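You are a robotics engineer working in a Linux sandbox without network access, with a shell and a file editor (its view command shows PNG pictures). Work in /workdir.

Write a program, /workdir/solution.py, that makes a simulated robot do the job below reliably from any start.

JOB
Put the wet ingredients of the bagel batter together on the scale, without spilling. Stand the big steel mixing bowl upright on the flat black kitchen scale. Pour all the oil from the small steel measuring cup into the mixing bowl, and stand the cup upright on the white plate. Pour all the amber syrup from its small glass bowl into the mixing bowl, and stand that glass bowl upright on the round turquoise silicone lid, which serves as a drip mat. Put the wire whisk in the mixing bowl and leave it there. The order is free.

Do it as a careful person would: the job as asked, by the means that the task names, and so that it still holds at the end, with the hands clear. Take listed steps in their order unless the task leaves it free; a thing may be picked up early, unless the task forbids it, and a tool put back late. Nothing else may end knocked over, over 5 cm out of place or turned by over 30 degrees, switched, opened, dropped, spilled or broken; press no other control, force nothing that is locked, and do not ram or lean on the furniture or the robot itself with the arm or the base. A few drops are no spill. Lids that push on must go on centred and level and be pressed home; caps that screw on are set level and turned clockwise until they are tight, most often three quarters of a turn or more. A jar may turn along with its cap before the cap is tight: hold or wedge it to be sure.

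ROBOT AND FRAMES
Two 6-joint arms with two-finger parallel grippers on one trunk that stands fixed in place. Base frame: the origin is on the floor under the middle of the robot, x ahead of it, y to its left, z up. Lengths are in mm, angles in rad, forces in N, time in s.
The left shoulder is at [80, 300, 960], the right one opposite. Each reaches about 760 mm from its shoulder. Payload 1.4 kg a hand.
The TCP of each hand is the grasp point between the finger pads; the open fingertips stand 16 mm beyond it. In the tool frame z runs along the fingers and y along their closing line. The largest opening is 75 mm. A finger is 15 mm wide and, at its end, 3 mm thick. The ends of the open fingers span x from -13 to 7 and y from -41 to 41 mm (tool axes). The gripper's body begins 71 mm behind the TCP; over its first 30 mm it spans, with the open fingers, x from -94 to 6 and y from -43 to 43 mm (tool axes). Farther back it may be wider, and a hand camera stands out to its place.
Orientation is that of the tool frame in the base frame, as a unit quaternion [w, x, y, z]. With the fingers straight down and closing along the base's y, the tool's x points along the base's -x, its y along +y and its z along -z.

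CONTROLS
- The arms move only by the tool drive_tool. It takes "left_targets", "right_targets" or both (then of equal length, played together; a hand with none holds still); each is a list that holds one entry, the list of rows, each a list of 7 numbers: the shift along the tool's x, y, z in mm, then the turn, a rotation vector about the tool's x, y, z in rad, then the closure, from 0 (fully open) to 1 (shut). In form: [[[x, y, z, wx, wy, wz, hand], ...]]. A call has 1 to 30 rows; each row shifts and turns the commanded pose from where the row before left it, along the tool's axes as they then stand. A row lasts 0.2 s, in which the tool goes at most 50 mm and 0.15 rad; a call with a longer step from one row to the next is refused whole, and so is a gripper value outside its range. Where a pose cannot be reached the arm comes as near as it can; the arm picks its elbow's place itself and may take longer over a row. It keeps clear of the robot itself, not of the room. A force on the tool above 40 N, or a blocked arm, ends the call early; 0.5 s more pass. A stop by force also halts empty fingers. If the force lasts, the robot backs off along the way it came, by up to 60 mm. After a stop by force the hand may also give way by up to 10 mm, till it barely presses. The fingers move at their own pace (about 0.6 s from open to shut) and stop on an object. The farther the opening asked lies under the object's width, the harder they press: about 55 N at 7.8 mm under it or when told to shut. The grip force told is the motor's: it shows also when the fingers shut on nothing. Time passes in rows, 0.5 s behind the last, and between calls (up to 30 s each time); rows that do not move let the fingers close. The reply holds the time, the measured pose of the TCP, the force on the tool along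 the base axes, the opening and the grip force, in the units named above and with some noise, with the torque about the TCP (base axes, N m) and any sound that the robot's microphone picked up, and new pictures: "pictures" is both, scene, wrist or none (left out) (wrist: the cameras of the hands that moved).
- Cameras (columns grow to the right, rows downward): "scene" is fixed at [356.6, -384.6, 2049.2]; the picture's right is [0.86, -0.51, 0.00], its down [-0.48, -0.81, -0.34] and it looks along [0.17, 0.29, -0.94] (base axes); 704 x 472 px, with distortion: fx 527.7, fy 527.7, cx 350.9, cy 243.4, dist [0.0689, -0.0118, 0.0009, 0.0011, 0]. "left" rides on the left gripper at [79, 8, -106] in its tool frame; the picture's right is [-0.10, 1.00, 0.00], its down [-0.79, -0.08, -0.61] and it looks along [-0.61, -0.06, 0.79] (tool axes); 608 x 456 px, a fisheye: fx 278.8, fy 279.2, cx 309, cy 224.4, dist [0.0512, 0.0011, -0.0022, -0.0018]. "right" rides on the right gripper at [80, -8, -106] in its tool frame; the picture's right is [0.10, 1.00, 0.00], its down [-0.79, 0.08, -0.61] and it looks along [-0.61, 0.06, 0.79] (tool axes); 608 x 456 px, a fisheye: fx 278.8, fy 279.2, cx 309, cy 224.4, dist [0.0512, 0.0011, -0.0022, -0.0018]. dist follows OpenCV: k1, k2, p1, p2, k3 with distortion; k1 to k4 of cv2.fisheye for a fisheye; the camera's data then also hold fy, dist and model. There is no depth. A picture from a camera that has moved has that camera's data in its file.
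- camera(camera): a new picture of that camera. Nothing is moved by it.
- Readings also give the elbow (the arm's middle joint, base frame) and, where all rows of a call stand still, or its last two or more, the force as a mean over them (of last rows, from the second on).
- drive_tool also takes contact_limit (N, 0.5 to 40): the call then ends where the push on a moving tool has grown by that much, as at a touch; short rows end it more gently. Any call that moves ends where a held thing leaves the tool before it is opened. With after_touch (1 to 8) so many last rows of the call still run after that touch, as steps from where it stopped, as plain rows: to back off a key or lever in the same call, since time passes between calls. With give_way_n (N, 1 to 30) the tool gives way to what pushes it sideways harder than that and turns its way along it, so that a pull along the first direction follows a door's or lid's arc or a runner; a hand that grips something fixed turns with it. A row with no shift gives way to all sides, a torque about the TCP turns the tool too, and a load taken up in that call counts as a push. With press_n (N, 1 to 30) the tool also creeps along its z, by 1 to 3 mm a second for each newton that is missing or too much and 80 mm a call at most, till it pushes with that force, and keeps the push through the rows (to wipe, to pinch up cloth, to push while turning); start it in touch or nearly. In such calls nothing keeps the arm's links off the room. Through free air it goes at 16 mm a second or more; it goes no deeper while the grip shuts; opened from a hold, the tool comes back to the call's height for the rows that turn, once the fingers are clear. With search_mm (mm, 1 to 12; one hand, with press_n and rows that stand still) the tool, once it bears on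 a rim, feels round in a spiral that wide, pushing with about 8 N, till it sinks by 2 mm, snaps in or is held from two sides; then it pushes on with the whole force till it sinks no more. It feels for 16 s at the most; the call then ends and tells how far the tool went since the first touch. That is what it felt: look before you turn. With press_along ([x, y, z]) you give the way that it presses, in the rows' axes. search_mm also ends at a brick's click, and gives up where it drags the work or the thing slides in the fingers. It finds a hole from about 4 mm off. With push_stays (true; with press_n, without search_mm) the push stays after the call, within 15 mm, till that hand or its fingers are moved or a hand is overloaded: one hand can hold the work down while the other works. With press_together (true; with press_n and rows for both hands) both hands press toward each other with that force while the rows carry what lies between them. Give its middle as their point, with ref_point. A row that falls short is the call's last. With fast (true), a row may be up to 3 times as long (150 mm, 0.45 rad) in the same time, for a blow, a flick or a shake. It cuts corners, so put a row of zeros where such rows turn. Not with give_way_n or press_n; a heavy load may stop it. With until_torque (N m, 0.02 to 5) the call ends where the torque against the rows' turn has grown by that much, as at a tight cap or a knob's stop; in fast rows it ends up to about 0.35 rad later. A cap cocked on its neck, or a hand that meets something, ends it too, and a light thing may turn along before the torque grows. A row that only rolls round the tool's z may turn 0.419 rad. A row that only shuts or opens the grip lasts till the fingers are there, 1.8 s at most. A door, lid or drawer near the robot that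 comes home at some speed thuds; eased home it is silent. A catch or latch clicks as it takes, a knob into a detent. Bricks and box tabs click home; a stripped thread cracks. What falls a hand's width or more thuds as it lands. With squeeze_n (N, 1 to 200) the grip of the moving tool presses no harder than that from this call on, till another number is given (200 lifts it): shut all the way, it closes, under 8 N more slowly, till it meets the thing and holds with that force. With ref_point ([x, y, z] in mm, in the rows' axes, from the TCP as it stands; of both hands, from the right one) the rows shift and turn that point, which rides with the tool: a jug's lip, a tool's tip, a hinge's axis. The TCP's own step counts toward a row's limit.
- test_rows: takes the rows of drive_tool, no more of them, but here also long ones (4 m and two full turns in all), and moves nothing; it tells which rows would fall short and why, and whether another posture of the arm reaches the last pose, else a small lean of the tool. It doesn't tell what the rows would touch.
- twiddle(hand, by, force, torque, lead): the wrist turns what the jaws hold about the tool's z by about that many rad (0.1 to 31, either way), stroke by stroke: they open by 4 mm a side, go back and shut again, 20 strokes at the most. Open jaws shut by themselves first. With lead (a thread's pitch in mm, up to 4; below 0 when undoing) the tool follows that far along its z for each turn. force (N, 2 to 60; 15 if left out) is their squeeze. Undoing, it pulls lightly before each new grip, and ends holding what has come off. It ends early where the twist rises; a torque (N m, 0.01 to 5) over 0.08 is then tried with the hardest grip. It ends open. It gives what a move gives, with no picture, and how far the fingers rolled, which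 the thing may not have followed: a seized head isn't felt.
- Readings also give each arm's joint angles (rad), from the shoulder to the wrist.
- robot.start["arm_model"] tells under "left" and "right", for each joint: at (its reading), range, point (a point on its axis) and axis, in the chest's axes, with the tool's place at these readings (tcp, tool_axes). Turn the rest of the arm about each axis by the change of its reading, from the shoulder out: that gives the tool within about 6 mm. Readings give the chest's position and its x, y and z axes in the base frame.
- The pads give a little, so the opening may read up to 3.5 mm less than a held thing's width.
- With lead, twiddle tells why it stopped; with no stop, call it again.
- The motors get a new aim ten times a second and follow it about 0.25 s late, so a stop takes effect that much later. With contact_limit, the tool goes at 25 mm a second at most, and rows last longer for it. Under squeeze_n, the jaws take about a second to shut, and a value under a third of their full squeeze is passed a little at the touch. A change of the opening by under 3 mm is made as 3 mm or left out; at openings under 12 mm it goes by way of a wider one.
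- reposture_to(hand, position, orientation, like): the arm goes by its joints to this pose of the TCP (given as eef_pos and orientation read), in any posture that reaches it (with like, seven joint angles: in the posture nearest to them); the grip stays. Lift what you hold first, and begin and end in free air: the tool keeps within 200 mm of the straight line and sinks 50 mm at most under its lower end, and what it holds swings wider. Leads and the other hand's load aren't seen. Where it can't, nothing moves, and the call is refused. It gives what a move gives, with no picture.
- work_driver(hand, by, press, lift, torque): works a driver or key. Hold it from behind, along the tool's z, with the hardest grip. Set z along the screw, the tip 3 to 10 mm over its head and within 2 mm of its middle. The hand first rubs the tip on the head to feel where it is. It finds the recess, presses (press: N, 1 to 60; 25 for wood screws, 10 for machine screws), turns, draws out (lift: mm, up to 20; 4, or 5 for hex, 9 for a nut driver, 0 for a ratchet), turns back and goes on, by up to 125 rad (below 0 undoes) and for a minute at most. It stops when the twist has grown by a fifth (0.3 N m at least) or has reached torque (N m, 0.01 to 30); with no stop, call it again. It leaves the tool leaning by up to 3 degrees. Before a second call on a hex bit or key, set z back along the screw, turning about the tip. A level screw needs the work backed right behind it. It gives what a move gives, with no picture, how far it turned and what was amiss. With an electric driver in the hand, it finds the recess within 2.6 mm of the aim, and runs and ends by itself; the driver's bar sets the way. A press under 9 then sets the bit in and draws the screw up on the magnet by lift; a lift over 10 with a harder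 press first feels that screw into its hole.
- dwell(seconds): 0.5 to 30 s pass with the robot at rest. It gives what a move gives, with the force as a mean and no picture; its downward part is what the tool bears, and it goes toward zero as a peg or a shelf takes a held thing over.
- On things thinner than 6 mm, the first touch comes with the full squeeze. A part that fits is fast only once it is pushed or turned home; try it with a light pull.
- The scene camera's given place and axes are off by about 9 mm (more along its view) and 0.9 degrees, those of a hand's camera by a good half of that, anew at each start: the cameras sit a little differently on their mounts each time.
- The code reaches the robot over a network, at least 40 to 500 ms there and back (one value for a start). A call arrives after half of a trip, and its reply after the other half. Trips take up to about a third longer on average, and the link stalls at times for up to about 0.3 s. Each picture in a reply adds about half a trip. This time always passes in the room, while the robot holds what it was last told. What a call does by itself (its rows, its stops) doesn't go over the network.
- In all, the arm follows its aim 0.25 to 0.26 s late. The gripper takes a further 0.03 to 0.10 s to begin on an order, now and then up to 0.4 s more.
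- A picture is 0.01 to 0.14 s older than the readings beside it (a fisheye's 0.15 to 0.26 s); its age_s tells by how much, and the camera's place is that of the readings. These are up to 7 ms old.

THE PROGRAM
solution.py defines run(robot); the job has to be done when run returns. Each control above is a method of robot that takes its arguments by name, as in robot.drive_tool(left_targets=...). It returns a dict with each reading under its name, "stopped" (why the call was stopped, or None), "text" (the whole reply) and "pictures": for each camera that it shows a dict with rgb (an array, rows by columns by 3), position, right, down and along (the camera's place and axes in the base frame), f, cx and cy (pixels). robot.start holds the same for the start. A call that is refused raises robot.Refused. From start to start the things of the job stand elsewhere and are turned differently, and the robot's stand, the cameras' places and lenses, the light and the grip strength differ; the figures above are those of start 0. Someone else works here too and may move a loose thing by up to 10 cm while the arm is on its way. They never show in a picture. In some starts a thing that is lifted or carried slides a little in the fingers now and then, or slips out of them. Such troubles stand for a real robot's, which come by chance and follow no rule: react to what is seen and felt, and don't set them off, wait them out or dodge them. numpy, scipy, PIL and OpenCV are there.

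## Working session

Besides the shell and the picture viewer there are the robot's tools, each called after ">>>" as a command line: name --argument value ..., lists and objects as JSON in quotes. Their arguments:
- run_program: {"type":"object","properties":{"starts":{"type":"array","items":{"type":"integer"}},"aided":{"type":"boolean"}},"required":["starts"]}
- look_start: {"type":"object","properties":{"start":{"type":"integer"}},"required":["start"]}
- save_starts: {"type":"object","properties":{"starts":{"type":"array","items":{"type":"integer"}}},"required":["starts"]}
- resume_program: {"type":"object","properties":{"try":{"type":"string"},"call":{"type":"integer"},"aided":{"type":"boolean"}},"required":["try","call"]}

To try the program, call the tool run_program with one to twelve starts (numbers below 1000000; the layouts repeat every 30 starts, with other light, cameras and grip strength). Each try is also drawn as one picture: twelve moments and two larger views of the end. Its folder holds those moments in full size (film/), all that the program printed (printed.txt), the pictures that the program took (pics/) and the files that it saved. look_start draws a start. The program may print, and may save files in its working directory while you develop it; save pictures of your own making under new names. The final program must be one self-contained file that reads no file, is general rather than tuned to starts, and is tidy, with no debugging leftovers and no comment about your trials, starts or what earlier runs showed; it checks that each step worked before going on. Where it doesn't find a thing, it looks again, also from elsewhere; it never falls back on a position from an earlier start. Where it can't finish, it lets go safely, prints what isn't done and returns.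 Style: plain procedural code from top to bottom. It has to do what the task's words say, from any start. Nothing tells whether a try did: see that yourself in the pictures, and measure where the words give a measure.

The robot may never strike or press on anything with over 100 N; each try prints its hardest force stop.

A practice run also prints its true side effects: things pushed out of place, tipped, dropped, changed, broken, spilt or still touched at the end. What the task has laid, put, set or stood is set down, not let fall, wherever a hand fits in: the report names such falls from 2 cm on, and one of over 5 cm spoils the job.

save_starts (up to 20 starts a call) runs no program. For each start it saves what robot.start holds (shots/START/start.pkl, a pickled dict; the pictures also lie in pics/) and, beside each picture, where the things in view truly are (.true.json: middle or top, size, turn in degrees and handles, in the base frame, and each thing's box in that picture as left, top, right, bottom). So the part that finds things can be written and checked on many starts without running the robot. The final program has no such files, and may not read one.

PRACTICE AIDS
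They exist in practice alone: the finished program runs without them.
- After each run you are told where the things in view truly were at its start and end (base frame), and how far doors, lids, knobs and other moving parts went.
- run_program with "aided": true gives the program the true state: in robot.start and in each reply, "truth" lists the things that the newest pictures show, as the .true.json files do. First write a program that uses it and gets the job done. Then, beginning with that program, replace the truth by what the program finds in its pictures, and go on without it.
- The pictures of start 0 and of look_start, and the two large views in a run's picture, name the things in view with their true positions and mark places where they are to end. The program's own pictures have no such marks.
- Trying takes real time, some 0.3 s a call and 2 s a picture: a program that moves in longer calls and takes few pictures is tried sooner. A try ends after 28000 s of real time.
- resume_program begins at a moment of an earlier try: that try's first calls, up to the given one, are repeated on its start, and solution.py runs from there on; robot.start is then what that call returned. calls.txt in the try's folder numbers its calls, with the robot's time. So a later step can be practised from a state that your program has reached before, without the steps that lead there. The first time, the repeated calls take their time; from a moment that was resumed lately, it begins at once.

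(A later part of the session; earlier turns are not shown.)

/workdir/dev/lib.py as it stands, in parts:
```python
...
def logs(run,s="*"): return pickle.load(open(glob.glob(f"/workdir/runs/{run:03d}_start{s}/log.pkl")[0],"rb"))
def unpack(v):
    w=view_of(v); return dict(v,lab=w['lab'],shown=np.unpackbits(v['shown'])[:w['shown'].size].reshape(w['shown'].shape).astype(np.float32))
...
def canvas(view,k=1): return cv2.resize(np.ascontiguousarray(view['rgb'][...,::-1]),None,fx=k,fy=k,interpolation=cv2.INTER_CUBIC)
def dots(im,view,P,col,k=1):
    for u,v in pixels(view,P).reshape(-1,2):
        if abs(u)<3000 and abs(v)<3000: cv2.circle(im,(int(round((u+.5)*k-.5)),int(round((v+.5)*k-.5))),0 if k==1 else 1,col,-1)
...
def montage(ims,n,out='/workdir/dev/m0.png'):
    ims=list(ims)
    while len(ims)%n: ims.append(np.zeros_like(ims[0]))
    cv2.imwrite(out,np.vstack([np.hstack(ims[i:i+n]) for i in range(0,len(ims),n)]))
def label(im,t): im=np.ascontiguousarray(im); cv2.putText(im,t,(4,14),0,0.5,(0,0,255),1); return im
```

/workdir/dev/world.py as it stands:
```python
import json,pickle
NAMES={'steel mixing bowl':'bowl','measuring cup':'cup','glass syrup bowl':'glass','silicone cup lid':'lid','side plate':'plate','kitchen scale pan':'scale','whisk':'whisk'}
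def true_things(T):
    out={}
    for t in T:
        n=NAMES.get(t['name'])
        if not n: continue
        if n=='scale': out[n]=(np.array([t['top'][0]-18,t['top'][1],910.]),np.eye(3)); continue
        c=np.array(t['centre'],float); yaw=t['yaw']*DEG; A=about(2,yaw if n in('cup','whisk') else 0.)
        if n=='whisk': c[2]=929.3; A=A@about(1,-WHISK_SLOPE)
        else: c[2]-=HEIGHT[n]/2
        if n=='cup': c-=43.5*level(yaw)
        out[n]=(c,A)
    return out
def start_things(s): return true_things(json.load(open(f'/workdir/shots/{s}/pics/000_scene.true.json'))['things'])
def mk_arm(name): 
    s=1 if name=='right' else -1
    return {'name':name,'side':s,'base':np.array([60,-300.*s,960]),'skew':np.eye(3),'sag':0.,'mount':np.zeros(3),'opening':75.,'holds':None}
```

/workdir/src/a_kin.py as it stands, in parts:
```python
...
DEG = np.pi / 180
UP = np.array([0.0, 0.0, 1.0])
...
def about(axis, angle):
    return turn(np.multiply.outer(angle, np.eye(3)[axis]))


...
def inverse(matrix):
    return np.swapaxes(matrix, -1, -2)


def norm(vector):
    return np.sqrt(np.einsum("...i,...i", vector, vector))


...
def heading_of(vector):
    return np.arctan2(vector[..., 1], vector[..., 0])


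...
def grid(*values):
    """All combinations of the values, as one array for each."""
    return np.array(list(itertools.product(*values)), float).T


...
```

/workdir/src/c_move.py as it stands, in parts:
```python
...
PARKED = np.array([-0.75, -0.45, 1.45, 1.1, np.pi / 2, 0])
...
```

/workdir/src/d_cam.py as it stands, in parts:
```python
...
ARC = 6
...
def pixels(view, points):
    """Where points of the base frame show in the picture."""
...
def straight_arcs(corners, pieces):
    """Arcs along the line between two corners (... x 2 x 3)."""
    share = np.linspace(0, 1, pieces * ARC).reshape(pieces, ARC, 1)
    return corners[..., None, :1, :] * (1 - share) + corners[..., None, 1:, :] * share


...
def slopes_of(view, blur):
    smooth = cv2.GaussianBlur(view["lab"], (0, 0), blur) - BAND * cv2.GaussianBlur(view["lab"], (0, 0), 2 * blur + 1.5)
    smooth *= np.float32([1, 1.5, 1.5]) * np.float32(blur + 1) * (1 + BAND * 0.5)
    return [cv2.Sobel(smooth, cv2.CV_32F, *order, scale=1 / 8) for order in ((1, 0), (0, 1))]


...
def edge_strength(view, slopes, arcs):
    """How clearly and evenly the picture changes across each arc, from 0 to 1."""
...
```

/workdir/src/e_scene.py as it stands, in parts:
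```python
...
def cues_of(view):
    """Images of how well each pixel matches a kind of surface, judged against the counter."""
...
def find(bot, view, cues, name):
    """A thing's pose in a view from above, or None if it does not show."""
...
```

```bash
cd /workdir; python3 dev/t24.py 0.1 0.5 0.2; cat > dev/t34.py <<'EOF'
exec(open('/workdir/dev/lib.py').read())
ims=[]
for s in (0,5,13):
    L=[e for e in logs(14,s) if e['kind']=='fit' and e['name']=='whisk']
    for e in L[:3]:
        v=unpack(e['view']); im=canvas(v); im[v['shown']==0]//=2
        ims.append(label(cv2.resize(im,None,fx=0.8,fy=0.8),f"{s} {e['spread']}"))
montage(ims,3)
EOF
python3 dev/t34.py
```

```text
0 h113 m 0.67 second 0.33 e [ 1. -8.] 1 | fit 0.52 e [ 0. -3.] 0.20s
0 h48 m 0.66 second 0.27 e [ 1. -7.] 3 | fit 0.41 e [ 1. -1.] 0.20s
1 h113 m 0.72 second 0.29 e [2. 1.] 2 | fit 0.46 e [ 2. -2.] 0.21s
1 h52 m 0.57 second 0.32 e [-3. -6.] 1 | fit 0.34 e [76. -9.] 0.20s
4 h110 m 0.68 second 0.43 e [ 6. -1.] -1 | fit 0.50 e [ 5. -5.] 0.21s
4 h46 m 0.66 second 0.43 e [ 9. -0.] 0 | fit 0.53 e [ 7. -4.] 0.20s
5 h111 m 0.70 second 0.30 e [0. 1.] -4 | fit 0.48 e [-4.  3.] 0.20s
5 h48 m 0.61 second 0.33 e [ 6. -1.] -4 | fit 0.46 e [3. 1.] 0.19s
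6 h113 m 0.65 second 0.28 e [-9. -3.] 2 | fit 0.46 e [-7. -6.] 0.20s
6 h53 m 0.69 second 0.56 e [-116.  142.] -1 | fit 0.51 e [-3. -5.] 0.20s
7 h113 m 0.68 second 0.40 e [-5. -3.] 1 | fit 0.29 e [170.  32.] 0.18s
7 h108 m 0.66 second 0.34 e [-9. -5.] 2 | fit 0.38 e [166.   9.] 0.13s
7 h51 m 0.70 second 0.31 e [144. 142.] -2 | fit 0.38 e [168.  19.] 0.15s
8 h113 m 0.65 second 0.38 e [-7. -4.] 0 | fit 0.47 e [-2. -7.] 0.13s
8 h50 m 0.65 second 0.34 e [-3. -4.] 3 | fit 0.51 e [-5. -6.] 0.13s
9 h110 m 0.67 second 0.44 e [10.  3.] 2 | fit 0.49 e [10.  0.] 0.13s
9 h52 m 0.62 second 0.47 e [7. 2.] 1 | fit 0.50 e [ 7. -1.] 0.14s
10 h110 m 0.66 second 0.34 e [8. 2.] 1 | fit 0.46 e [ 4. -1.] 0.13s
10 h50 m 0.62 second 0.35 e [2. 3.] -1 | fit 0.40 e [ 3. -2.] 0.13s
11 h110 m 0.68 second 0.37 e [6. 3.] -1 | fit 0.48 e [ 9. -1.] 0.13s
11 h47 m 0.62 second 0.38 e [6. 1.] -0 | fit 0.42 e [10. -3.] 0.14s
12 h115 m 0.70 second 0.35 e [-2.  2.] -2 | fit 0.49 e [-6. -3.] 0.13s
12 h52 m 0.65 second 0.33 e [-1.  1.] -2 | fit 0.50 e [-4. -4.] 0.14s
13 h110 m 0.67 second 0.46 e [29.  3.] -2 | fit 0.45 e [23. -1.] 0.13s
13 h52 m 0.60 second 0.42 e [19.  5.] -4 | fit 0.40 e [20. -1.] 0.13s
5 h88 m 0.46 second 0.33 e [40.  8.] -9 | fit 0.50 e [-9. 14.] 0.12s
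5 h50 m 0.60 second 0.49 e [ 4. -1.] -1 | fit 0.33 e [-10.  12.] 0.14s
19 h100 m 0.64 second 0.44 e [15. -3.] 2 | fit 0.49 e [17. -7.] 0.13s
19 h51 m 0.61 second 0.33 e [10. -2.] 2 | fit 0.51 e [12. -5.] 0.15s
```

View /workdir/dev/m0.png

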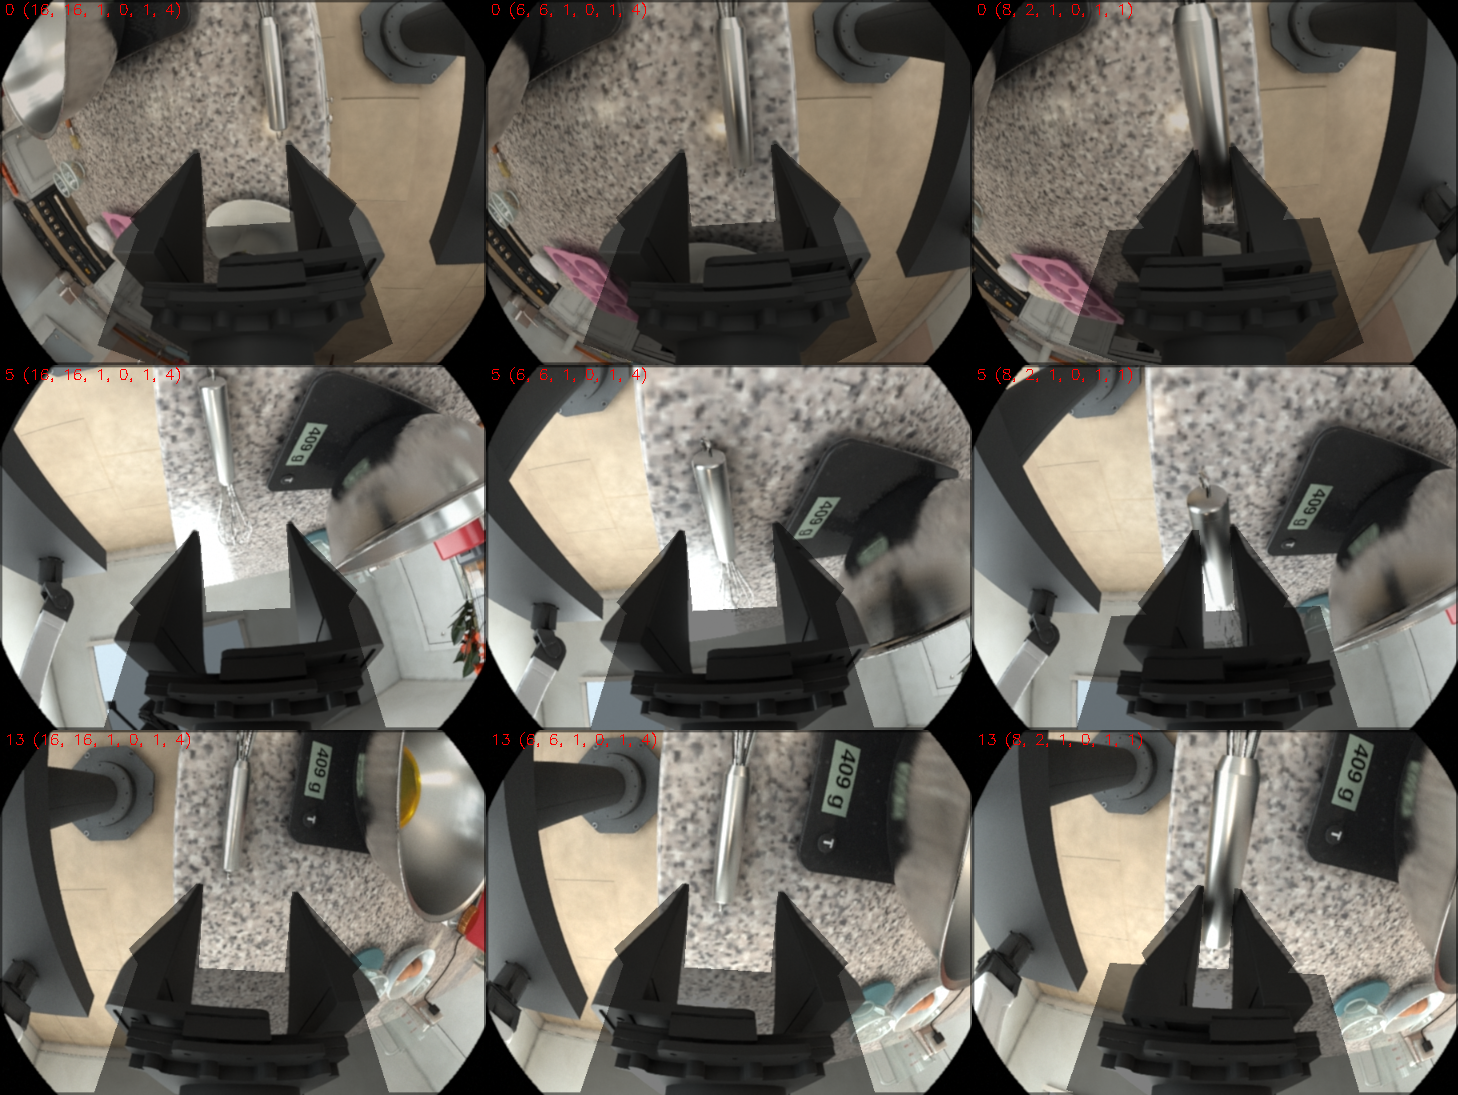

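```bash
cd /workdir; cat > dev/t35.py <<'EOF'
exec(open('/workdir/dev/lib.py').read())
def leaning(view,bowl):
    yaw,aside=grid(np.arange(0,360,2)*DEG,[-8,0,8])
    edge=np.array([[72,9,108],[158,9,163.]])
    arcs=straight_arcs(np.array([edge,edge*[1,-1,1]]),3).reshape(-1,ARC,3)
    P=bowl+(arcs+aside[:,None,None,None]*[0,1,0])@inverse(about(2,yaw))[:,None]
    st=edge_strength(view,slopes_of(view,0.7),P).mean(-1); k=st.argmax()
    return st[k],yaw[k],aside[k],P[k]
ims=[]
for s in (0,1,4,5,6,7,8,9,10,11,12,13):
    S=[e for e in logs(14,s) if e['kind']=='scene']
    out=[]
    for e in S:
        if 'bowl' not in e['things']: continue
        v=unpack(e['view']); b=find(dict(things=e['things'],emptied=set()),v,cues_of(v),'bowl')
        if b is None: continue
        if e is not S[-1] and norm(np.array([a['aim'] for a in e['arms']])-PARKED).max()>0.01: continue
        r=leaning(v,b[0]); out.append(round(float(r[0]),2))
    T=e['truth']; print(s,out,round(r[1]/DEG),r[2],'true',round(heading_of(-T['whisk'][1][:,0])/DEG)%360)
    im=canvas(v,2); dots(im,v,r[3],(0,255,0),2); u,w=map(int,2*pixels(v,b[0]+100*UP)); ims.append(label(np.pad(im,((220,220),(220,220),(0,0)))[w:w+440,u:u+440],f"{s} {r[0]:.2f}"))
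montage(ims[:9],3)
EOF
python3 dev/t35.py; grep -h -A1 " rim " runs/014_start*/printed.txt | grep find | awk '{for(i=1;i<=NF;i++) if($i=="match") print $(i-1),$(i+1)}' | sort | uniq -c | sort -k2,2 -k3,3r | awk '{printf "%s %s(%s) ",$2,$3,$1}'; echo; grep -h -A1 " rim " runs/014_start*/printed.txt | grep -B1 cup | grep -v "^--" | paste - - | cut -c1-140
```

```text
0 [0.24, 0.23, 0.24, 0.51] 92 0.0 true 93
1 [0.26, 0.19, 0.19, 0.19] 258 -8.0 true 230
4 [0.23, 0.23, 0.22, 0.23, 0.41] 282 8.0 true 271
5 [0.19, 0.2, 0.19, 0.2, 0.48] 224 8.0 true 223
6 [0.22, 0.21, 0.23, 0.42] 242 8.0 true 239
7 [0.23, 0.19, 0.19, 0.3] 164 0.0 true 346
8 [0.23, 0.17, 0.19, 0.17, 0.55] 146 0.0 true 150
9 [0.19, 0.19, 0.2, 0.46] 238 -8.0 true 248
10 [0.22, 0.21, 0.21, 0.21, 0.62] 134 0.0 true 140
11 [0.2, 0.19, 0.2, 0.49] 274 0.0 true 266
12 [0.23, 0.19, 0.18, 0.51] 138 -8.0 true 149
13 [0.2, 0.21, 0.19, 0.58] 272 0.0 true 269
cup 0.30(1) cup 0.24(2) cup 0.22(1) cup 0.21(2) cup 0.20(3) cup 0.18(1) cup 0.17(1) cup 0.16(2) cup 0.15(4) cup 0.13(1) cup 0.12(1) cup 0.10(2) cup 0.08(1) cup 0.05(1) cup 0.04(1) cup 0.02(1) glass 0.00(39) 
[335.1]     rim 0.5	[335.1]   find radi cup match 0.15 edge 0.49 at [484. 340. 918.] err [ 3. -1.  2.] moved [ 6. -1.  0.]
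[410.9]     rim 0.5	[410.9]   find radi cup match 0.20 edge 0.49 at [490. 350. 918.] err [10.  9.  2.] moved [-0. -0.  0.]
[358.1]     rim 0.42	[358.1]   find radi cup match 0.08 edge 0.43 at [514. 155. 918.] err [6. 4. 2.] moved [4. 6. 0.]
[434.7]     rim 0.43	[434.7]   find radi cup match 0.02 edge 0.43 at [493. 147. 918.] err [-15.  -3.   2.] moved [0. 0. 0.]
[445.9]     rim 0.43	[445.9]   find radi cup match 0.18 edge 0.44 at [460. 211. 918.] err [1. 1. 2.] moved [0. 8. 0.]
[530.4]     rim 0.44	[530.4]   find radi cup match 0.22 edge 0.45 at [468. 215. 918.] err [9. 6. 2.] moved [ 0. -0.  0.]
[323.9]     rim 0.4	[323.9]   find radi cup match 0.15 edge 0.41 at [514. 277. 918.] err [6. 1. 2.] moved [-1.  2.  0.]
[389.2]     rim 0.4	[389.2]   find radi cup match 0.16 edge 0.42 at [514. 271. 918.] err [ 6. -4.  2.] moved [-0. -0.  0.]
[343.7]     rim 0.41	[343.7]   find radi cup match 0.10 edge 0.40 at [519. 266. 918.] err [ 4. -3.  2.] moved [-3.  0.  0.]
[422.1]     rim 0.41	[422.1]   find radi cup match 0.13 edge 0.41 at [525. 268. 918.] err [10. -1.  2.] moved [-0. -0.  0.]
[337.5]     rim 0.51	[337.5]   find radi cup match 0.04 edge 0.48 at [517. 318. 918.] err [-21. -17.   2.] moved [-27. -15.   0.]
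[411.7]     rim 0.51	[411.7]   find radi cup match 0.05 edge 0.48 at [521. 329. 918.] err [-17.  -5.   2.] moved [0. 0. 0.]
[399.6]     rim 0.41	[399.6]   find radi cup match 0.21 edge 0.40 at [471. 415. 918.] err [-1.  4.  2.] moved [-10.  -5.   0.]
[472.4]     rim 0.4	[472.4]   find radi cup match 0.30 edge 0.40 at [480. 413. 918.] err [9. 2. 2.] moved [ 0. -0.  0.]
[330.7]     rim 0.41	[330.7]   find radi cup match 0.24 edge 0.40 at [497. 342. 918.] err [ 4. -8.  2.] moved [ 9. -9.  0.]
[375.9]     rim 0.41	[375.9]   find radi cup match 0.24 edge 0.39 at [497. 342. 918.] err [ 4. -8.  2.] moved [-0.  0.  0.]
[441.8]     rim 0.4	[441.8]   find radi cup match 0.21 edge 0.38 at [508. 333. 918.] err [ 16. -18.   2.] moved [ 17. -20.   0.]
[326.2]     rim 0.41	[326.2]   find radi cup match 0.15 edge 0.41 at [499. 429. 918.] err [ 7. -1.  2.] moved [ 2. -2.  0.]
[396.3]     rim 0.4	[396.3]   find radi cup match 0.17 edge 0.42 at [493. 429. 918.] err [ 1. -1.  2.] moved [-8.  5.  0.]
[349.7]     rim 0.38	[349.7]   find radi cup match 0.12 edge 0.37 at [507. 309. 918.] err [ 15. -19.   2.] moved [ 15. -17.   0.]
[454.5]     rim 0.38	[454.5]   find radi cup match 0.10 edge 0.37 at [500. 284. 918.] err [  7. -45.   2.] moved [0. 0. 0.]
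[395.3]     rim 0.46	[395.3]   find radi cup match 0.16 edge 0.44 at [491. 341. 918.] err [-1.  1.  2.] moved [4. 7. 0.]
[478.5]     rim 0.44	[478.5]   find radi cup match 0.20 edge 0.44 at [500. 339. 918.] err [ 8. -1.  2.] moved [-0. -0.  0.]
[366.6]     rim 0.45	[366.6]   find radi cup match 0.15 edge 0.46 at [484. 376. 918.] err [-2.  7.  2.] moved [-10.   7.   0.]
[443.5]     rim 0.46	[443.5]   find radi cup match 0.20 edge 0.45 at [490. 378. 918.] err [4. 8. 2.] moved [-0. -0.  0.]
```

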